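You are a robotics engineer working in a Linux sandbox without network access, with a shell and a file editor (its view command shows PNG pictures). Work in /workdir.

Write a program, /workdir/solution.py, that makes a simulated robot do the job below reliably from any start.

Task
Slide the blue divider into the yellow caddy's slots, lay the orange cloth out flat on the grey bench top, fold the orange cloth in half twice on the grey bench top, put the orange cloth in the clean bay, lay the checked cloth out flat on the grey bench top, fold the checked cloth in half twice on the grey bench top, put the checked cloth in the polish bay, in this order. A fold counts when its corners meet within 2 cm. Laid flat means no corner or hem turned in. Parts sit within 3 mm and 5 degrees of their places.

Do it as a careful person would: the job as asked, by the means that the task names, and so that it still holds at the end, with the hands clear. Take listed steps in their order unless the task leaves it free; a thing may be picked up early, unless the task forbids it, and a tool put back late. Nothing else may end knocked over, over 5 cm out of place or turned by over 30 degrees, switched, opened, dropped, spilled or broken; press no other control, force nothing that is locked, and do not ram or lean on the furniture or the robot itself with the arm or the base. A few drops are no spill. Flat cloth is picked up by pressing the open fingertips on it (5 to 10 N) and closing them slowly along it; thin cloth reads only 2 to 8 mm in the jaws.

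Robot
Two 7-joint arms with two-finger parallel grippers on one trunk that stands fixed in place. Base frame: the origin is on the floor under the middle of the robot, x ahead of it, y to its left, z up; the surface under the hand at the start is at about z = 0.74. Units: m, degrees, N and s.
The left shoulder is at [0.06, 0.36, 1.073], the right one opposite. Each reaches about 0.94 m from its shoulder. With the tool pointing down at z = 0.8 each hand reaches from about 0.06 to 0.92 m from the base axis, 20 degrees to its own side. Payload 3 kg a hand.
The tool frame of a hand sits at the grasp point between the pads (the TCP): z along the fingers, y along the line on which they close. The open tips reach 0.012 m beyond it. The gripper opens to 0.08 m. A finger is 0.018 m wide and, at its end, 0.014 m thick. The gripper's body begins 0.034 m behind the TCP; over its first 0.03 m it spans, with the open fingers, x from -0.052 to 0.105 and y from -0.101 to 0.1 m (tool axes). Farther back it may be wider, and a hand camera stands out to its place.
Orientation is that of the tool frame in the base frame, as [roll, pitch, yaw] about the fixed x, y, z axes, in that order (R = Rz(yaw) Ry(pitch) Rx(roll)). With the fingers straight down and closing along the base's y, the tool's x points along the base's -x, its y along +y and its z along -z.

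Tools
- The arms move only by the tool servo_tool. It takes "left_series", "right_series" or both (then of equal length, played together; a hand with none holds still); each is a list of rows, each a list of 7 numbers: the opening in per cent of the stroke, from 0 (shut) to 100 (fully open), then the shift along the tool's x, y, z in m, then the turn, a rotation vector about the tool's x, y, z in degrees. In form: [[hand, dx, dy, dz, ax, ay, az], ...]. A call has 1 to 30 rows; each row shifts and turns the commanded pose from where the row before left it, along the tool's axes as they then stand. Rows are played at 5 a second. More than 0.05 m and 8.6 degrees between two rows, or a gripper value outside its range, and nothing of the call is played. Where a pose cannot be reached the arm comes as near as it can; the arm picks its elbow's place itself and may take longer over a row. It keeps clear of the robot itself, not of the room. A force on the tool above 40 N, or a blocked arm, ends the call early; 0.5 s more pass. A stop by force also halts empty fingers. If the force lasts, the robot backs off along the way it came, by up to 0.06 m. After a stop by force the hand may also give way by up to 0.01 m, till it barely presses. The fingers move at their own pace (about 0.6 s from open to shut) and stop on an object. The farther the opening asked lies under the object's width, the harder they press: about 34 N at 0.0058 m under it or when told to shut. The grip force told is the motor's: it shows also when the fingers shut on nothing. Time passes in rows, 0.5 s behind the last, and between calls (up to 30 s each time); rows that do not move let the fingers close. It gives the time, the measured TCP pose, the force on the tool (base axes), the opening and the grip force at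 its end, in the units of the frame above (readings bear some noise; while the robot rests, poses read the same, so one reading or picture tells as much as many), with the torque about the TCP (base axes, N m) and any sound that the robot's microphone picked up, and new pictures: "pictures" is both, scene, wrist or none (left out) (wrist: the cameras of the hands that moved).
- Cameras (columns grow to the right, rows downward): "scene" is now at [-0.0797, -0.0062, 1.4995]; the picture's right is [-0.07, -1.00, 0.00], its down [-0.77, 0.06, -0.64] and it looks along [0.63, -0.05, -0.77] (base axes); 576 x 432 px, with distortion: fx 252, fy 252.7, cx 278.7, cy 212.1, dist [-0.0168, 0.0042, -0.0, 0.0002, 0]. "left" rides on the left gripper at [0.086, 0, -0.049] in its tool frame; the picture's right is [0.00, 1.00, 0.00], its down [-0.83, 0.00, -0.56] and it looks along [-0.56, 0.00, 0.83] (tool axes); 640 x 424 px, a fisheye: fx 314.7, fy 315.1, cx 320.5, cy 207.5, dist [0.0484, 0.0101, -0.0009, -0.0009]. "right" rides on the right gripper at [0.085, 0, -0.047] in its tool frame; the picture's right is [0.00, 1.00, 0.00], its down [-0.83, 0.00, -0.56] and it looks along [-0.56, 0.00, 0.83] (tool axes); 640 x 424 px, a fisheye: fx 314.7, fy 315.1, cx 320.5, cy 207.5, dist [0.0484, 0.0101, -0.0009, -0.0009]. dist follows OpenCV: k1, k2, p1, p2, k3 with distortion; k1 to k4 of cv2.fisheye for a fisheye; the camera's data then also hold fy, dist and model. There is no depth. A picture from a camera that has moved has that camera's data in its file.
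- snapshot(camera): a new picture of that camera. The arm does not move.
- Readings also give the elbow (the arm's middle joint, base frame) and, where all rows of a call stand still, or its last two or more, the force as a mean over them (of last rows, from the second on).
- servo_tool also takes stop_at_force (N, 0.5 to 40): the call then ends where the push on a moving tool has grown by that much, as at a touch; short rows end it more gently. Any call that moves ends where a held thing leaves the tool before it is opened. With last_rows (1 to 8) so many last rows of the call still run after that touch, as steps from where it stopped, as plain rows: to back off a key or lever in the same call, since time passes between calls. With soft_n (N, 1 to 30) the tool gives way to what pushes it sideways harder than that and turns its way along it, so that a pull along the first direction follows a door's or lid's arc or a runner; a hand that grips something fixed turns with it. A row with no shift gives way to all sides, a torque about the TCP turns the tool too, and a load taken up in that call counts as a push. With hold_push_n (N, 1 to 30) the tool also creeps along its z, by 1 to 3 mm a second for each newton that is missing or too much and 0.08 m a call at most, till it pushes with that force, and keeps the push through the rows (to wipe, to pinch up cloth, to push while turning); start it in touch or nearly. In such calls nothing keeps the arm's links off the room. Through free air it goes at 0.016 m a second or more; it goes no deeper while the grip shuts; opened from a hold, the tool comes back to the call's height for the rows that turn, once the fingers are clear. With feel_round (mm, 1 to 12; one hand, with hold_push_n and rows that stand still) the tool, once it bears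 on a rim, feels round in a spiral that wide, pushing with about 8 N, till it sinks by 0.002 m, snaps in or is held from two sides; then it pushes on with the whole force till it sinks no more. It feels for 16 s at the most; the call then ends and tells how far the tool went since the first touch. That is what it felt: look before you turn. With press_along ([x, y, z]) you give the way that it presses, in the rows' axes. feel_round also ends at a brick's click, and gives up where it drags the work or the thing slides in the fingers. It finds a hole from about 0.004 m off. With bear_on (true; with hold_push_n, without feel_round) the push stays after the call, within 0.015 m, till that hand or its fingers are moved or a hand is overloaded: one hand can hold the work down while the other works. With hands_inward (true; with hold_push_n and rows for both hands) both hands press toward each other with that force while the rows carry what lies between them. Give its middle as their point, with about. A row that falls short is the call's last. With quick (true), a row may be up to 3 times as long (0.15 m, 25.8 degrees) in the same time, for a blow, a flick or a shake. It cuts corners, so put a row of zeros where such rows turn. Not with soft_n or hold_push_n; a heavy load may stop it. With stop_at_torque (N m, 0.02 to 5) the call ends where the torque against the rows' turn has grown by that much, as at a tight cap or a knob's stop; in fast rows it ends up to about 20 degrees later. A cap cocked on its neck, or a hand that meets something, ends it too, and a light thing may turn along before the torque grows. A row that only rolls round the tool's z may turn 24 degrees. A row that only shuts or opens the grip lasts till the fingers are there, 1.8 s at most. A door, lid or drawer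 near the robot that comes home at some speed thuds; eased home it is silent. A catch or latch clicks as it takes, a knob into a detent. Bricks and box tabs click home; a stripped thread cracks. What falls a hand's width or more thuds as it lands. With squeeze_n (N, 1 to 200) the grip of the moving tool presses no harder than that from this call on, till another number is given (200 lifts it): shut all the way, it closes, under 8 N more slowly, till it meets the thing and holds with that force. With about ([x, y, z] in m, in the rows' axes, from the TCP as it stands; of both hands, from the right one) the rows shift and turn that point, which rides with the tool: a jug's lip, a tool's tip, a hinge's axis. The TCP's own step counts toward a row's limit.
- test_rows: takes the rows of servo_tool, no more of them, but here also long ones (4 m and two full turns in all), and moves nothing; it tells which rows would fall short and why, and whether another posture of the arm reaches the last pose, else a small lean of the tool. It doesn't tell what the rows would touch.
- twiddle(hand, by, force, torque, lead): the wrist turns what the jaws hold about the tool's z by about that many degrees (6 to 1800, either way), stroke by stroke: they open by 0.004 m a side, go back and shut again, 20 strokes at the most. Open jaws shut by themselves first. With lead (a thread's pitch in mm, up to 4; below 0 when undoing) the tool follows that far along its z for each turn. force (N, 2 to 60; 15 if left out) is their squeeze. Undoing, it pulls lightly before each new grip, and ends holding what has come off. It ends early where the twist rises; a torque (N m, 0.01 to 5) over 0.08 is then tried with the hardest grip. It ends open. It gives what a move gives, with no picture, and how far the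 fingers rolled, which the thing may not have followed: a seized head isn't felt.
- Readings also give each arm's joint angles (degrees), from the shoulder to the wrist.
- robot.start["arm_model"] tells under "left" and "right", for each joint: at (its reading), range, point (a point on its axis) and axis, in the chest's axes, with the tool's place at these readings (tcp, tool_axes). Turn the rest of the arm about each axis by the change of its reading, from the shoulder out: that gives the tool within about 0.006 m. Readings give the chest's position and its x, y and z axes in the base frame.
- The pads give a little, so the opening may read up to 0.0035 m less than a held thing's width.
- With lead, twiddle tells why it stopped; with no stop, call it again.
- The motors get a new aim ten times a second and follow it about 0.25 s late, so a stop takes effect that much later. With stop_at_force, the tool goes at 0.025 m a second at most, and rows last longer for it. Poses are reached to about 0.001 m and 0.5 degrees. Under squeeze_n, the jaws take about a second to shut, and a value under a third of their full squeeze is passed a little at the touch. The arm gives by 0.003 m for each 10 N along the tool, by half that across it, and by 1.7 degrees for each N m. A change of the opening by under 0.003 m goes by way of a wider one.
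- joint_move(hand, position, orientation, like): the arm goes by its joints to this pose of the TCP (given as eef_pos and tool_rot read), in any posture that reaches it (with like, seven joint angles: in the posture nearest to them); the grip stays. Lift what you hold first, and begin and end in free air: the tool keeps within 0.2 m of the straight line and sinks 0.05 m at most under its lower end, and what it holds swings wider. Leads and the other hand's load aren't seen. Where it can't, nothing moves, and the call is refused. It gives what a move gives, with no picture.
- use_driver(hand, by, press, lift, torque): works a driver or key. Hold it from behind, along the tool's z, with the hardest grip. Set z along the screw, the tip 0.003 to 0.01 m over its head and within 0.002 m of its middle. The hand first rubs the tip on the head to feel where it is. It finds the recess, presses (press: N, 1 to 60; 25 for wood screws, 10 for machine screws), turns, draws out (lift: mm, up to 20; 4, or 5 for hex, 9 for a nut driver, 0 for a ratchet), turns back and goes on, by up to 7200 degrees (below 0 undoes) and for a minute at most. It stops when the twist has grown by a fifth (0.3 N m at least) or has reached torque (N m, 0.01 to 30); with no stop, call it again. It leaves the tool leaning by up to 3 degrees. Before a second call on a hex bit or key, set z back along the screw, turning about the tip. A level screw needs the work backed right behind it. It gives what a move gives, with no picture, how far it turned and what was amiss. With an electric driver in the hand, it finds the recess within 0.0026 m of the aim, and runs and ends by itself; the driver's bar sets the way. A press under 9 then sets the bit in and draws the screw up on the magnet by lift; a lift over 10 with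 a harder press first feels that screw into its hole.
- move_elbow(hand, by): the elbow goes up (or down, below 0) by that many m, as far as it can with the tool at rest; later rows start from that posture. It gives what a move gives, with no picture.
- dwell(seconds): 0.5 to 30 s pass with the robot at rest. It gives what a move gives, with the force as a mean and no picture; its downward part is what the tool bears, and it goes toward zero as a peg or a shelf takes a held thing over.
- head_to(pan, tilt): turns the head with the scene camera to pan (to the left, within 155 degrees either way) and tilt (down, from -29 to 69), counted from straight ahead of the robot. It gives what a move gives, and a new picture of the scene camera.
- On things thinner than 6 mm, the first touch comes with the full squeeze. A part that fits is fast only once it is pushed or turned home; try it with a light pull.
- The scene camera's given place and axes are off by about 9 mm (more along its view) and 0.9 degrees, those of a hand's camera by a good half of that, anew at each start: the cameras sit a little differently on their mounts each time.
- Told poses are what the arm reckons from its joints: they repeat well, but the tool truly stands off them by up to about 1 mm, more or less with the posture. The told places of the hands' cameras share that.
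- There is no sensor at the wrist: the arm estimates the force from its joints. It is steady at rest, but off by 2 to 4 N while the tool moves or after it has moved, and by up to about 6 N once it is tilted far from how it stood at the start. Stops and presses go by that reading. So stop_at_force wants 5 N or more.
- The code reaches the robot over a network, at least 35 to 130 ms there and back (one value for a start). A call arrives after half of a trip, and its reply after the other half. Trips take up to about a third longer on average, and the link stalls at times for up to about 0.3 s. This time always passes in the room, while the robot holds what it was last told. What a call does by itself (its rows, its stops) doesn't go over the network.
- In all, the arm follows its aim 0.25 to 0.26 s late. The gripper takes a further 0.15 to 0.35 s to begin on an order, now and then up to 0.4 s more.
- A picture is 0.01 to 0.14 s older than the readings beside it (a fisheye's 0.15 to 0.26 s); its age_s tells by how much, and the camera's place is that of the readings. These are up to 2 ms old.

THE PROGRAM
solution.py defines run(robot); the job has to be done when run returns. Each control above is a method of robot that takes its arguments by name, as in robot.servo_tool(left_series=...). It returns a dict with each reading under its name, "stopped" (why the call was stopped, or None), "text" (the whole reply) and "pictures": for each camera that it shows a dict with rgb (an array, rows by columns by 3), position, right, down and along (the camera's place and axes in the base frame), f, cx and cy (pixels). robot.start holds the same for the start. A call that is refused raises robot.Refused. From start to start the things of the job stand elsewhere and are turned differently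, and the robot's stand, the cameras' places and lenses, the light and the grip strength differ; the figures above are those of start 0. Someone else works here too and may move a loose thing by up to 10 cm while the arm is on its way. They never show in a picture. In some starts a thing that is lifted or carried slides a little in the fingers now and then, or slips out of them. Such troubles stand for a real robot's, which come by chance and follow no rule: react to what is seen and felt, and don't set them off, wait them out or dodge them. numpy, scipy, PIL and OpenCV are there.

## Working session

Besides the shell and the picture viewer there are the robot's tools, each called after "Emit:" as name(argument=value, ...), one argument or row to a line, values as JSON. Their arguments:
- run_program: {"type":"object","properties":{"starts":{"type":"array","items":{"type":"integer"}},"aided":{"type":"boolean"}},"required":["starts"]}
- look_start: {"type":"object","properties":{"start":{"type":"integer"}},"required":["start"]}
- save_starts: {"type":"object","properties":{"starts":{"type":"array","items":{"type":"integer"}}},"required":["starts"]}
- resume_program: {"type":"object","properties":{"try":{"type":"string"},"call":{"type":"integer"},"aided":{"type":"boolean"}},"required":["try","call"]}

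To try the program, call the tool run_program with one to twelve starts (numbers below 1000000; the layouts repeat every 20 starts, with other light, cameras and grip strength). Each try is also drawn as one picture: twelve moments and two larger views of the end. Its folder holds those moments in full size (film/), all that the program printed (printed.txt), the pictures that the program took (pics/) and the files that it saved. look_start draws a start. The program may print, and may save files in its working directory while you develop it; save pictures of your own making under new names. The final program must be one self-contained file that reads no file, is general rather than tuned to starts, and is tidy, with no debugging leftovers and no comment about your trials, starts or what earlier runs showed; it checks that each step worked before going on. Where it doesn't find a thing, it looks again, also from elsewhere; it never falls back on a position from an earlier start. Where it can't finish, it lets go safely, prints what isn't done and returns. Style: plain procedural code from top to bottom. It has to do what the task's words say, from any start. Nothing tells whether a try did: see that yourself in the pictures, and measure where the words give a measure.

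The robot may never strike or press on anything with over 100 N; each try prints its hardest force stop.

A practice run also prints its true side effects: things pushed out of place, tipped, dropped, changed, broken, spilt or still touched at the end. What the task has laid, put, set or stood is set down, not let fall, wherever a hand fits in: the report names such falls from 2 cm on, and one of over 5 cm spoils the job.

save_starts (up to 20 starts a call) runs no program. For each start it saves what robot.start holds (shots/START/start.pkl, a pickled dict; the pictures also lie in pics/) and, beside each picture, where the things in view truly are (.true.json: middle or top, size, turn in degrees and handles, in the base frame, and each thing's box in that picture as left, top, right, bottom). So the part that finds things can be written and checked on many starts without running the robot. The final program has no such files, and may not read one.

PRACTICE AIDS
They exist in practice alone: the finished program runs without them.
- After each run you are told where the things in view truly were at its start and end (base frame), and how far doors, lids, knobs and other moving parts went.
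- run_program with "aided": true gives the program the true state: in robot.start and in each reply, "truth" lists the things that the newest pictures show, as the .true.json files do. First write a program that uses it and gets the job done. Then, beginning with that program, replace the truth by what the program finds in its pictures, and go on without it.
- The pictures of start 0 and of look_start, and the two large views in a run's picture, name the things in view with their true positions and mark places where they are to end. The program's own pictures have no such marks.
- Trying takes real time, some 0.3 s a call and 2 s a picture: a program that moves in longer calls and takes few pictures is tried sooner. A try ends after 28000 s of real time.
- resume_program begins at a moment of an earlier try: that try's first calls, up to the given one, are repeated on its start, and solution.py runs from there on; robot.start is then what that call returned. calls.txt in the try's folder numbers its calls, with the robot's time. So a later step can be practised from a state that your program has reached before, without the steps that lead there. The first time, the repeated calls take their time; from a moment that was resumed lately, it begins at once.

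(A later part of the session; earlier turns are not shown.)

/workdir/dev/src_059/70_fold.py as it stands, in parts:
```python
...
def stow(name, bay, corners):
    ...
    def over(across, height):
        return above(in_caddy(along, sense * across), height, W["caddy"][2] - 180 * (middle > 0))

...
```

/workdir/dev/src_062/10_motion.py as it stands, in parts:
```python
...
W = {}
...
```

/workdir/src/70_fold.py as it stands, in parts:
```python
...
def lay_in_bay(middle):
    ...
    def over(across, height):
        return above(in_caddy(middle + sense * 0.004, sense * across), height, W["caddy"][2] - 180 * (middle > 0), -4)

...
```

```bash
cd /workdir; python3 - <<'E'
s=open('/workdir/src/70_fold.py').read()
s=s.replace('''height, W["caddy"][2] - 180 * (middle > 0))''','''height, W["caddy"][2] - 180 * (middle > 0), -4)''')
open('/workdir/src/70_fold.py','w').write(s)
E
sed -i 's/^PATIENCE=900/PATIENCE=2000/' dev/aid.py; ./build.sh dev; python3 dev/lint.py; timeout 200 python3 dev/fake4.py 2>&1 | tail -12 | cut -c1-160; timeout 200 python3 dev/fake4.py 1 2>&1 | grep -v "^touch\|^pinch\|seen\|^look" | tail -14 | cut -c1-160; sed -n '/^def lay_flat/,$p' src/60_flat.py
```

```text
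1504 ../solution.py
UNDEFINED OVER in resume
unused ['resume', 'run', 'start_no']
dups []
FOLDED True blunt 4 stray 2 quad [135. 139. 139. 137.] PAIRS [ 4.  5.  6.  7.  7. 10.]
NO CADDY
touch #180 t=386(3) | R [0.4645, -0.1103, 0.753] F[0.0, 0.0, 0.0] w44.0 elb 0.20 [7, 6, 5, 122, -1, 52, 12]
pinch #181 t=390(3) | R [0.4483, -0.0953, 0.75] F[0.0, 0.0, 0.0] w3.5 elb 0.20 [7, 6, 5, 122, -1, 52, 12]
pinch #185 t=400(3) | L [0.4178, -0.0031, 0.809] F[0.0, 0.0, 0.0] w3.5 elb 0.20 [7, 6, 5, 122, -1, 52, 12]
    edge ora [[335, 14, 746], [340, 12, 741], [336, 9, 743], [331, 13, 745]] open 0.26 top 0.755 sides [7, 5, 7, 4]
over bay #190 t=409(3) | L [0.5746, 0.0899, 0.8846] F[0.0, 0.0, 0.0] w3.5 elb 0.20 [7, 6, 5, 122, -1, 52, 12]
    hang ora [[335, 14, 746], [340, 12, 741], [336, 9, 743], [331, 13, 745]] open 0.26 top 0.755 sides [7, 5, 7, 4]
in bay #192 t=414(3) | L [0.5744, 0.2909, 0.7686] F[0.0, 0.0, 0.0] w3.5 elb 0.20 [7, 6, 5, 122, -1, 52, 12]
    stowed ora [[335, 14, 746], [340, 12, 741], [336, 9, 743], [331, 13, 745]] open 0.26 top 0.755 sides [7, 5, 7, 4]
STOWED [133. 133.] out [239. 368.] area 0.90 PAIRS [ 4.  5.  6.  7.  7. 10.]
ran out of looks
Traceback (most recent call last):
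  File "/workdir/dev/fake4.py", line 9, in <module>
    if len(sys.argv)>1: seq=[L('012_start'+sys.argv[1],k) for k in range(2,16)]
                             ~^^^^^^^^^^^^^^^^^^^^^^^^^^^
  File "/workdir/dev/fake4.py", line 7, in <lambda>
    L=lambda r,k: pickle.load(open('/workdir/runs/%s/top%02d.pkl'%(r,k),'rb'))
                              ~~~~^^^^^^^^^^^^^^^^^^^^^^^^^^^^^^^^^^^^^^^^^^^
FileNotFoundError: [Errno 2] No such file or directory: '/workdir/runs/012_start1/top14.pkl'
def lay_flat(name):
    """Spreads the cloth until it lies flat where both hands can fold it. Gives its corners."""
    best, stalled, astray, turned = 0.0, 0, 0, False
    while W["now"]["clock"] < PATIENCE and astray < 9:
        outline = look_at(name)
        if outline is None or centre_of(outline)[1] > W["caddy"][1] - 0.13:
            astray += 1
            if astray % 3 == 2:
                shed("right", "left")
                shed("left", "right")
            else:
                fetch(name)
            continue
        share, tips = area_of(outline) / CLOTH ** 2, own_corners(outline, rectangle_around(outline, np.full(2, CLOTH)))
        log("state", name, "share %.2f" % share, "stalled", stalled, "open", (truth(name + " cloth") or {}).get("lies_open"))  #DEV
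        if draw_back(name, outline, tips):
            continue
        corners = lies_flat(outline, 0.0005 * min(stalled, 4)) if share > 0.9 else None
        if corners is not None and crease_holds(corners):
            return corners
        stalled = 0 if share > best + 0.03 else stalled + (not turned)
        best = max(best, share)
        if share > 0.72 and stalled % 5 < 4 and smooth(name, outline, tips, 0.12 * min(stalled, 4)):
            turned = False
            continue
        hems = hems_of(outline, 0.4 * min(stalled, 4))
        score, holds = best_holds(outline, hems)
        better = share > 0.3 and bool(hems) and hems[0][0] > max(3, score + 0.3)
        turned = better and not turned and turn_hem(name, outline, *hems[0][1:])
        if turned:
            continue
        if score > 0.5 and (stalled < 5 or share > 0.72):
            log("pair score %.2f" % score, "fingers False", *np.round(W["pick"][1:], 3), "off true", off_true(W["pick"][1:]))  #DEV
            gap = stretch(holds, PINCH, 0.29)
            if gap:
                lay_away(name, gap)
        else:
            tips = sorted(tips_of(outline), key=lambda tip: -tip[1] + 0.6 * W["chance"].normal())
            draw_out(name, outline, [outline[i] for i, _ in tips])
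            best, stalled = 0.0, 0
    return None
```

```bash
cd /workdir && ls && wc -l src/* solution.py
```

```text
__pycache__
build.sh
dev
pics
runs
shots
solution.py
src
start0
view
   185 src/10_motion.py
   322 src/20_vision.py
   145 src/30_divider.py
   150 src/40_cloth.py
   144 src/50_handling.py
   233 src/60_flat.py
   221 src/70_fold.py
    28 src/90_run.py
  1504 solution.py
  2932 total
```

```bash
cd /workdir && cat src/60_flat.py
```

```text
# ---------------------------------------------------------------- laying a cloth flat

def stretch(holds, opening, most):
    """Pinches the cloth with both hands, lifts it and draws it taut, at most this wide. Gives the gap between the hands."""
    if not pinch(holds, opening):
        return None
    if hoist(poses(HANDS), 0.08) and carry(gap_of(holds), [(0.58, lane(), 0.27)], step=0.035):
        end = max(lane() - max(gap_of(holds), most), W["wall"] + 0.13)
        move({"right": above([0.58, end], 0.27, 90)}, step=0.004, stop_at_force=6)
        say("taut %.3f" % (lane() - pose("right")[1]))  #DEV
        if held(HANDS):
            return lane() - pose("right")[1] - 0.004
    set_down(HANDS)
    return None


def lay_away(name, gap):
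    """Lays the held cloth down away from the robot."""
    W["seen"][name] = np.array([0.58, lane() - gap / 2])
    if draw_in(gap, 0.25, [(0.63, lane(), 0.03), (0.69, lane(), 0.01)]):
        W["trail"] = toward(180)


def lay_toward(name, gap, flap):
    """Lays the cloth down toward the robot, and lets the flap beyond the fingers fall open over the bench's edge."""
    edge, y = W["front"] + flap - 0.021, lane()
    course = [(0.80, y, 0.27, -35), (0.79, y, 0.25, -35), (0.63, y, 0.20, -15), (edge + 0.09, y, 0.06, 25), (edge, y, 0.04, 45)]
    W["seen"][name] = np.array([edge + 0.1, y - gap / 2])
    if carry(gap, course[:2], rest=1) and carry(gap, course[2:], step=0.03):
        say("at edge")  #DEV
        let_go(HANDS, 0.035, (0.06, 0, 0.08))
        carry(gap, [(edge + 0.22, y, 0.14, 0)])
    else:
        set_down(HANDS)


def lay_afresh(name, a, b, depth, hidden=0.0):
    """Takes the cloth this far inside its edge from a to b and lays it down again. False if that is out of reach.

    So much of the hem may be hidden, turned in at that edge.
    """
    along = unit(b - a)
    inward = depth * toward(bearing(along) - 90)
    holds = pair_holds(a + 0.018 * along + inward, b - 0.018 * along + inward)
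    gap = stretch(holds, 0.046, CLOTH - 0.03) if holds else None
    if gap:
        lay_toward(name, gap, depth + hidden)
    return holds is not None


def draw_out(name, outline, tips):
    """Lets the cloth hang from one of its tips and draws it out on the bench."""
    centre = centre_of(outline)
    for tip in [*tips, centre, *W["chance"].permutation(outline)[:20]]:
        across = bearing(centre - tip)
        for heading in sorted((wrap(across + turn, 55) for turn in (0, 180, 90, -90)), key=lambda h: abs(h - 60)):
            spot = spot_near(outline, tip, heading, True)
            if free_at("right", spot, heading):
                log("draw", np.round(spot, 3), round(heading))  #DEV
                start, end = W["wall"] + 0.16, lane() - 0.01
                course = [above([0.52 + 0.07 * t, start + t * (end - start)], height, 90) for t, height in ((0, 0.33), (0.4, 0.25), (0.8, 0.12), (1, 0.012))]
                if pinch({"right": (spot, heading, 0.0)}, PINCH + 0.01):
                    fine = hoist(poses(["right"]), 0.22) and move({"right": course[0]}, rest=1) and move({"right": course[1:]}, step=0.035)
                    (let_go if fine else set_down)(["right"])
                    W["seen"][name], W["trail"] = pose("right")[:2] - [0.03, 0.13], toward(-90)
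                return
    fetch(name)


def bring_out():
    """Carries what the left hand holds to the free bench and sets it down. Gives the place."""
    goal = np.array([0.56, lane() - 0.10])
    move({"left": [above(pose("left")[:2], 0.30, pose("left")[3]), above(goal, 0.30, -90), above(goal, 0.03, -90)]}, step=0.03)
    let_go(["left"])
    return goal


def fetch(name):
    """Brings a cloth that lies in or beside the caddy back onto the free bench, with the left hand."""
    for along, across in ((0, 0), (0, 0.25), (0.1, -0.2)):
        outline, _ = cloth_in(view_from("left", lens_at(*in_caddy(along, across), 1.15, -90)), name, 0.01)
        if outline is not None:
            break
    else:
        return
    spot = by_caddy(centre_of(outline) + W["chance"].normal(0, 0.012, 2))
    if (np.abs(spot) < CADDY[:2] / 2).all():
        spot = np.copysign(np.clip(np.abs(spot), [0.07, 0], [0.15, 0.045]), spot)
    elif (np.abs(spot) < CADDY[:2] / 2 + 0.05).all():
        side = np.argmax(np.abs(spot) - CADDY[:2] / 2)
        spot[side] = np.copysign(CADDY[side] / 2 + 0.05, spot[side])
    heading, spot = W["caddy"][2] - 180 * (spot[0] > 0), in_caddy(*spot)
    free = [h for h in (-90, 0, -180, 60) if free_at("left", spot, h)]
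    log("fetch", np.round(spot, 3), free)  #DEV
    if pinch({"left": (spot, free[0] if free else heading, 0.0)}, 0.055, level=0.0 if free else FLOOR - BENCH):
        W["seen"][name] = bring_out()


def shed(hand, other):
    """Frees a cloth that may be caught on this hand's open fingers: the other hand pins what trails from it."""
    log("shed", hand)  #DEV
    low = abreast(0.11, 0.58, lane(), 0.0)
    start = np.array([*low[other][:2], *raised(low[hand], 0.3)[2:]])
    if travel({other: resting(other), hand: [start, raised(low[hand], 0.05)]}, height=0.3):
        W["opening"][other] = 0.02
        if travel({other: raised(low[other], 0.03)}, height=0.05):
            move({other: raised(low[other], -PRESS)}, step=0.008, rest=1)
            say("pinned")  #DEV
            move({hand: raised(low[hand], 0.22)}, step=0.02)
            say("pulled")  #DEV
        let_go([other])


def clear_away(name):
    """Moves this cloth to the far right, out of the space in which the other one is folded."""
    goal = np.array([0.77, W["wall"] + 0.10])
    for _ in range(3):
        outline = look_at(name)
        if outline is None or not ((outline[:, 0] < 0.78) & (outline[:, 1] > W["wall"] + 0.25)).any():
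            return
        spot = np.clip(centre_of(outline), [0, W["wall"] + 0.125], [0.81, W["caddy"][1] - 0.21])
        if pinch({"right": (spot, 0.0, 0.0)}, 0.06):
            move({"right": [above(spot, 0.19, 0), above(goal, 0.19, -80), above(goal, 0.035, -80)]})
            let_go(["right"])
            W["seen"][name] = goal


def turn_hem(name, outline, a, b):
    """Slides and turns the cloth to where both hands can take the hem from a to b. False if they cannot get at it."""
    line = centre_of(outline) + np.linspace(-0.105, 0.105, 22)[:, None] * toward(-64)
    line = line[depth_in(outline, line) > 0.015]
    holds = pair_holds(line[0], line[-1]) if len(line) > 12 else None
    if holds:
        goal, turn = np.array([0.58, lane() - 0.12]), -np.clip(wrap(bearing(b - a), -65, 180) + 95, 0, 85)
        log("turn %.0f" % turn)  #DEV
        slide(holds, goal - (line[0] + line[-1]) / 2, turn)
        W["seen"][name], W["trail"] = goal, spin(turn)[:2, :2] @ W["trail"]
    return holds is not None


def best_holds(outline, hems):
    """The score of the likeliest hem that both hands reach, and their holds at its ends."""
    for score, a, b in hems:
        holds = tip_holds(outline, a, b)
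        if holds:
            W["pick"] = (score, a, b)  #DEV
            return score, holds
    return 0.0, None


def smooth(name, outline, tips, doubt):
    """Lays the nearly open cloth down afresh by its best hem, or first turns that hem within reach. False if no hem will do.

    A wide flap opens as it trails from the near hem; a narrow one only where the cloth is held, so then the far hem is taken.
    """
    lack, narrow = CLOTH - sides_of(tips), area_of(outline) > 0.9 * CLOTH ** 2
    cost = (lack - 0.008).clip(0) + ([0, 0.012, 0.014, 0.012] if narrow else [0.003, 0.009, 0, 0.009]) + doubt * W["chance"].normal(0, 0.02, 4)
    log("hems", np.round(lack * 1000), np.round(cost * 1000))  #DEV
    for k in [k for k in np.argsort(cost) if abs(lack[k]) < 0.045]:
        a, b = tips[k], tips[(k + 1) % 4]
        log("try hem", k, "off true", off_true([a, b]))  #DEV
        if lay_afresh(name, a, b, 0.033, 0.0 if k else np.clip(lack[1::2].mean(), 0, 0.04)):
            log("hem", k)  #DEV
            return True
        if turn_hem(name, outline, a, b):
            return True
    return False


def lies_flat(outline, leeway):
    """The cloth's corners, if it lies as a whole square with no corner or hem turned in."""
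    corners, blunt, stray = measure(outline, np.full(2, CLOTH))
    log("   flat? blunt %.1f stray %.1f" % (1000 * blunt, 1000 * stray), np.round(1000 * sides_of(corners)), "true", off_true(corners))  #DEV
    whole = area_of(outline) > 0.95 * CLOTH ** 2 and np.abs(sides_of(corners) - CLOTH).max() < 0.008 + leeway
    return corners if whole and max(blunt, stray) < 0.0075 + leeway else None


def draw_back(name, outline, tips):
    """Slides an open cloth that hangs over the front edge back onto the bench. False if it does not lie so."""
    shift = np.array([max(W["front"] + 0.05, 0.415) + CLOTH - tips[:2, 0].mean(), 0])
    spread = area_of(outline) > 0.48 * CLOTH ** 2 and tips[0, 1] - tips[1, 1] > 0.2 and shift[0] > 0.04
    holds = tip_holds(outline, tips[0], tips[1]) if spread and outline[:, 0].min() < W["front"] + 0.005 else None
    if holds:
        log("slide")  #DEV
        if np.linalg.norm(holds["right"][0] - SHOULDER["right"]) < 0.43:
            # So near its shoulder, an upright hand has a straight wrist and presses unsteadily.
            holds["right"] = (holds["right"][0], 0.0, -15.0)
        slide(holds, shift)
        W["seen"][name] = W["seen"][name] + shift
    return holds is not None


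def lay_flat(name):
    """Spreads the cloth until it lies flat where both hands can fold it. Gives its corners."""
    best, stalled, astray, turned = 0.0, 0, 0, False
    while W["now"]["clock"] < PATIENCE and astray < 9:
        outline = look_at(name)
        if outline is None or centre_of(outline)[1] > W["caddy"][1] - 0.13:
            astray += 1
            if astray % 3 == 2:
                shed("right", "left")
                shed("left", "right")
            else:
                fetch(name)
            continue
        share, tips = area_of(outline) / CLOTH ** 2, own_corners(outline, rectangle_around(outline, np.full(2, CLOTH)))
        log("state", name, "share %.2f" % share, "stalled", stalled, "open", (truth(name + " cloth") or {}).get("lies_open"))  #DEV
        if draw_back(name, outline, tips):
            continue
        corners = lies_flat(outline, 0.0005 * min(stalled, 4)) if share > 0.9 else None
        if corners is not None and crease_holds(corners):
            return corners
        stalled = 0 if share > best + 0.03 else stalled + (not turned)
        best = max(best, share)
        if share > 0.72 and stalled % 5 < 4 and smooth(name, outline, tips, 0.12 * min(stalled, 4)):
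            turned = False
            continue
        hems = hems_of(outline, 0.4 * min(stalled, 4))
        score, holds = best_holds(outline, hems)
        better = share > 0.3 and bool(hems) and hems[0][0] > max(3, score + 0.3)
        turned = better and not turned and turn_hem(name, outline, *hems[0][1:])
        if turned:
            continue
        if score > 0.5 and (stalled < 5 or share > 0.72):
            log("pair score %.2f" % score, "fingers False", *np.round(W["pick"][1:], 3), "off true", off_true(W["pick"][1:]))  #DEV
            gap = stretch(holds, PINCH, 0.29)
            if gap:
                lay_away(name, gap)
        else:
            tips = sorted(tips_of(outline), key=lambda tip: -tip[1] + 0.6 * W["chance"].normal())
            draw_out(name, outline, [outline[i] for i, _ in tips])
            best, stalled = 0.0, 0
    return None
```

```bash
cd /workdir && cat src/40_cloth.py src/50_handling.py
```

```text
# ---------------------------------------------------------------- cloths in pictures

def cloth_in(picture, name, height=0.003):
    """The cloth's outline at this height over the bench, as points 4 mm apart, and whether all of it shows."""
    cell, x0, y0 = 0.002, W["front"] - 0.06, W["wall"] + 0.004
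    view, clear = top_view(picture, (x0, x0 + 0.74), (y0, W["caddy"][1] + 0.35), BENCH + height, cell)
    tone = cv2.GaussianBlur(balanced(view), (0, 0), 0.6)
    red, green, blue = np.moveaxis(tone / (tone.mean(2, keepdims=True) + 0.03), 2, 0)
    if name == "orange":
        mask = (red - green > 0.42) & (green > 0.9 * blue) & (green < 0.66 * red)
    else:
        squares = clear & (green - red > 0.10) & (green - blue > 0.06)
        foreign = grown((red - blue > 0.27) | (green - blue > 0.45) | (blue - green > 0.2), 1)
        mask = (green - blue > 0.045) & grown(squares, 16) & ~foreign
    mask = cv2.morphologyEx((mask & clear).astype(np.uint8), cv2.MORPH_OPEN, np.ones((3, 3), np.uint8))
    parts = blobs(mask, 600)
    if not parts:
        return None, False
    part = filled(parts[0])
    rim = rim_of(part)[:, ::-1] * cell + [x0, y0]
    rim = np.mean([np.roll(rim, k, 0) for k in (-1, 0, 1)], axis=0)
    way = np.concatenate([[0], np.cumsum(np.linalg.norm(np.diff(rim, axis=0), axis=1))])
    even = np.arange(0, way[-1], 0.004)
    return np.column_stack([np.interp(even, way, rim[:, k]) for k in (0, 1)]), not (grown(part, 3) & ~clear).any()


def area_of(outline):
    return cv2.contourArea(outline.astype(np.float32))


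def centre_of(outline):
    m = cv2.moments(outline.astype(np.float32))
    return np.array([m["m10"], m["m01"]]) / m["m00"]


def depth_in(outline, points):
    """How far each point lies inside the outline."""
    ring = outline.astype(np.float32)
    return np.array([cv2.pointPolygonTest(ring, (float(x), float(y)), True) for x, y in points])


def look_at(name):
    """The cloth's outline, seen from above by the right hand; None if it is nowhere to be seen."""
    middle = np.array([W["front"] + 0.22, W["caddy"][1] - 0.37])
    places = [middle + d for d in ([0, 0], [0.15, -0.25], [0.15, 0.15], [-0.05, 0.28])]
    spot, outline = W["seen"].get(name, middle), None
    for _ in range(6):
        spot, last = np.clip(spot, [0.46, W["wall"] + 0.16], [0.66, W["caddy"][1] - 0.25]), outline
        picture = view_from("right", lens_at(*spot, 1.21, 90))
        W["picture"] = picture  #DEV
        outline, whole = cloth_in(picture, name)
        if outline is not None:
            W["seen"][name] = spot = (outline.min(0) + outline.max(0)) / 2
        elif places:
            spot = places.pop(0)
        if whole or (outline is None and not places) or (outline is not None and last is not None):
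            break
    snapshot_log(name, outline)  #DEV
    return outline


def rectangle_around(outline, size, ahead=0.0):
    """The corners of the rectangle of this size whose sides run along most of the outline.

    Seen roughly along the heading ahead, they come as far left, far right, near right, near left; size is (along, across).
    """
    best = (-np.inf, None)
    for heading in ahead + np.arange(-45, 45, 1.0):
        axes = spin(heading)[:2, :2]
        points = outline @ axes
        low, high = np.percentile(points, [3, 97], axis=0)
        options = np.array([low + size / 2, (low + high) / 2, high - size / 2])
        for middle in ([a, b] for a in options[:, 0] for b in options[:, 1]):
            outside = (np.abs(points - middle) - size / 2).max(1)
            score = np.exp(-(outside / 0.006) ** 2).sum() - (outside > 0.012).sum()
            if score > best[0]:
                best = (score, (middle + np.array([[1, 1], [1, -1], [-1, -1], [-1, 1]]) * size / 2) @ axes.T)
    return best[1]


def trued(outline, corners):
    """The corners at which the outline's sides meet, each side taken as a straight line near the rectangle's."""
    lines = []
    for a, b in zip(corners, np.roll(corners, -1, 0)):
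        p, q = (np.median(nearest(outline, a + np.linspace(*part, 15)[:, None] * (b - a)), axis=0) for part in ((0.08, 0.45), (0.55, 0.92)))
        lines.append(np.cross([*p, 1], [*q, 1]))
    meets = np.cross(np.roll(lines, 1, 0), lines)
    return np.clip(meets[:, :2] / (meets[:, 2:] + 1e-12), corners - 0.1, corners + 0.1)


def nearest(outline, points):
    return outline[np.linalg.norm(outline[None] - points[:, None], axis=2).argmin(1)]


def own_corners(outline, corners):
    """The outline's points that stand out farthest toward the rectangle's corners."""
    outward = corners - corners.mean(0)
    return outline[(outward @ outline.T).argmax(1)]


def sides_of(corners):
    return np.linalg.norm(np.roll(corners, -1, 0) - corners, axis=1)


def measure(outline, size, ahead=0.0):
    """Takes the outline as a four-sided shape of about this size.

    Gives its corners, how far the outline stays from the worst of them, and how far it strays from the sides.
    """
    corners = trued(outline, rectangle_around(outline, size, ahead))
    sides = np.vstack([a + np.linspace(0.1, 0.9, 17)[:, None] * (b - a) for a, b in zip(corners, np.roll(corners, -1, 0))])
    blunt, inside = (np.linalg.norm(nearest(outline, points) - points, axis=1).max() for points in (corners, sides))
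    return corners, blunt, max(inside, -depth_in(corners, outline).min())


def tips_of(outline):
    """The places of the outline's tips in it, each with a score for being a corner of the cloth.

    What hung lowest is a corner, and what was held seldom is, so it counts where a tip lies along the trail of the last laying.
    """
    before, after = np.roll(outline, 4, 0) - outline, np.roll(outline, -4, 0) - outline
    angle = np.abs(wrap(bearing(before.T) - bearing(after.T), 0))
    hull = cv2.convexHull(outline.astype(np.float32))[:, 0]
    sharpest = angle <= np.min([np.roll(angle, k) for k in range(-4, 5)], axis=0)
    tips = []
    for i in np.flatnonzero(sharpest & (angle < 150) & (depth_in(hull, outline) < 0.008)):
        score = 1.7 * np.clip((128 - angle[i]) / 20, 0, 1)
        if W["trail"].any():
            way = (outline - outline[i]) @ W["trail"]
            score += 0.5 * max(0, 1 - way.max() / 0.10) - 1.4 * max(0, 1 + way.min() / 0.04)
        tips.append((i, score))
    return tips


def hems_of(outline, doubt):
    """Pairs of tips that may be the ends of one hem, the likeliest first; with doubt, chance has a part in their scores.

    A hem runs along the outline for about its own length and has the cloth on one side.
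    """
    tips, hems = tips_of(outline), []
    for k, (i, first) in enumerate(tips):
        for j, second in tips[:k]:
            a, b, along = outline[i], outline[j], 0.004 * min(i - j, len(outline) + j - i)
            beside = (outline - a) @ toward(bearing(b - a) + 90)
            less, more = sorted((beside.max(), -beside.min()))
            if 0.135 < np.linalg.norm(a - b) < CLOTH + 0.025:
                hems.append((first + second - 22 * abs(along - CLOTH) + 9 * more - 14 * less + doubt * W["chance"].normal(), a, b))
    return sorted(hems, key=lambda hem: -hem[0])


# ---------------------------------------------------------------- handling cloth
# A hold is (place, heading, lean); holds come in a dict by hand.

def lane():
    """The y along which the left hand lays cloth down, clear of the caddy."""
    return W["caddy"][1] - 0.255


def free_at(hand, xy, heading, lean=0.0):
    """Whether the hand reaches the bench there, clear of the wall and the caddy."""
    reach = np.linalg.norm(xy - 0.2 * np.sin(np.radians(lean)) * toward(heading) - SHOULDER[hand])
    if not 0.30 < reach < 0.805 or abs(heading - MID_HEADING[hand]) > 125 or xy[0] < W["front"] + 0.02:
        return False
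    body = [[a, b] for a in (-0.112, -0.03, 0.052) for b in (-0.10, -0.05, 0, 0.05, 0.10) if a > -0.1 or abs(b) < 0.06]
    body = xy + np.array(body) @ spin(heading)[:2, :2].T
    return body[:, 1].min() > W["wall"] + 0.015 and (np.abs(by_caddy(body)) - CADDY[:2] / 2).max(1).min() > 0.003


def leans(gap):
    """How far the left and the right hand lean apart to keep their wrists clear, with the fingers this far apart."""
    both = max(0.205 - gap, 0) / 0.2
    left = max(both / 2, min(both, 0.26))
    return np.degrees(np.arcsin([left, both - left]))


def spot_near(outline, tip, heading, fingers):
    """The place on the cloth nearest to one of its tips; with fingers, both open fingertips stand on the cloth there."""
    grid = tip + np.mgrid[-0.045:0.046:0.003, -0.045:0.046:0.003].reshape(2, -1).T
    finger = (PINCH / 2 + 0.007) * toward(heading + 90)
    lack = 4 * (0.014 - depth_in(outline, grid)).clip(0)
    for side in (-1, 1):
        lack += 1.25 * fingers * (0.004 - depth_in(outline, grid + side * finger)).clip(0)
    return grid[np.argmin(np.linalg.norm(grid - tip, axis=1) + lack)]


def pair_holds(a, b):
    """Holds for both hands at these places, the fingers closing across the line between them; None if out of reach."""
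    left, right = (a, b) if a[1] > b[1] else (b, a)
    heading, gap = bearing(right - left), np.linalg.norm(right - left)
    if gap < 0.09 or not bearing(left - SHOULDER["left"]) - 118 < heading < bearing(right - SHOULDER["right"]) - 60:
        return None
    holds = {"left": (left, heading, leans(gap)[0]), "right": (right, heading + 180, leans(gap)[1])}
    return holds if all(free_at(hand, *holds[hand]) for hand in HANDS) else None


def tip_holds(outline, a, b):
    return pair_holds(*(spot_near(outline, tip, bearing(b - a), False) for tip in (a, b)))


def gap_of(holds):
    return np.linalg.norm(holds["left"][0] - holds["right"][0])


def touch(holds, opening, level=0.0):
    """Sets the open fingertips on the cloth, which lies at this level over the bench. Arms in each other's way lean farther apart."""
    for hand in holds:
        W["opening"][hand] = opening
    for spare in (0, 3, 6):
        ways = {hand: [above(xy, level + height, heading, min(lean + spare, 20), *roll) for height in (0.07, 0.025, 0.009, 0.004, 0.001)]
                for hand, (xy, heading, lean, *roll) in holds.items()}
        if travel({hand: ways[hand][:2] if hand in ways else resting(hand) for hand in HANDS}, height=0.07 + level):
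            move({hand: way[2:] for hand, way in ways.items()}, step=0.009, rest=1)
            say("touch", holds)  #DEV
            return True
        if W["now"]["stopped"]:
            break
    return False


def gather(start, opening, press, pinned=(0.0, 0.0), stride=0.005):
    """Closes the fingers slowly along the cloth, pressing this far below the start. With pinned, the finger on that side stays put."""
    gap = opening
    for _ in range(4):
        gaps = [gap, *np.linspace(gap, 0, int(gap / stride) + 2), 0, 0]
        creep = [np.array([*np.multiply(pinned, opening - g) / 2, -press - 0.0002 * (i % 2), 0, 0, 0]) for i, g in enumerate([gap, *gaps[:-1]])]
        if not play({hand: [p + shift for shift in creep] for hand, p in start.items()}, gaps, True, squeeze_n=30):
            break
        gap, press = min(gap, max(width(hand) for hand in start)), 0.8 * press
    say("pinch", start)  #DEV


def pinch(holds, opening, press=PRESS, pinned=(0.0, 0.0), level=0.0):
    """Presses the open fingertips on the cloth and closes them. True if each hand has some."""
    if not touch(holds, opening, level):
        return False
    W["trail"] = np.zeros(2)
    gather(poses(holds), opening, press, pinned)
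    if held(holds):
        return True
    let_go(holds)
    return False


def slide(holds, shift, turn=0.0):
    """Draws the cloth along the bench under the pressing fingertips, and turns it about their middle."""
    if touch(holds, 0.02):
        down = {hand: raised(pose(hand), -0.7 * PRESS) for hand in holds}
        middle = np.mean([p[:2] for p in down.values()], axis=0)
        move({hand: [np.array([*(middle + t * shift + spin(t * turn)[:2, :2] @ (p[:2] - middle)), p[2], p[3] + t * turn, *p[4:]])
                     for t in np.linspace(-0.06, 1, 18).clip(0) ** 1.7] for hand, p in down.items()}, step=0.03, rest=1, pressing=True)
        say("slid", holds)  #DEV
        move({hand: raised(pose(hand), 0.03) for hand in holds}, step=0.015)


def abreast(gap, x, y, height, tilt=0.0, heading=-90.0):
    """Poses for both hands side by side, the left one at x, y; with tilt the fingers point toward the robot."""
    return {"left": above([x, y], height, heading, leans(gap)[0], -tilt),
            "right": above([x, y] + gap * toward(heading), height, heading + 180, leans(gap)[1], tilt)}


def carry(gap, course, **options):
    """Takes both hands side by side through a course. True if they still hold the cloth."""
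    return move({hand: [abreast(gap, *stop)[hand] for stop in course] for hand in HANDS}, **options) and held(HANDS)


def hoist(starts, *heights):
    """Lifts the hands to these heights over their starts; two hands lean a little apart as they rise."""
    apart = np.array([0, 0, 0, 0, 4 * (len(starts) - 1), 0])
    return move({hand: [raised(p, height) + apart for height in heights] for hand, p in starts.items()}, step=0.025) and held(starts)


def set_down(hands):
    """Brings whatever the hands still hold back over the bench, lowers it and lets go."""
    say("SET DOWN", hands)  #DEV
    if any(held([hand]) for hand in hands):
        inward = max(0.0, W["front"] + 0.25 - min(pose(hand)[0] for hand in hands))
        upright = {hand: pose(hand) * [1, 1, 1, 1, 1, 0] + [inward, 0, 0.02, 0, 0, 0] for hand in hands}
        move({hand: [p, above(p[:2], 0.03, *p[3:])] for hand, p in upright.items()}, step=0.03)
    let_go(hands)


def draw_in(gap, length, course, away=(0, 0, 0.06)):
    """Lets the held cloth down before the bench's edge and draws it in over that edge, which smooths it."""
    out, y, lean = W["front"] - 0.035, lane(), leans(gap)[0]
    fine = carry(gap, [(out, y, length, 45 - 0.8 * lean), (out, y, 0.045 + 0.0006 * lean, 45 - 0.8 * lean)], rest=1)
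    say("out")  #DEV
    if fine and carry(gap, course, step=0.025):
        say("laid")  #DEV
        let_go(HANDS, 0.03, away)
        return True
    set_down(HANDS)
    return False
```

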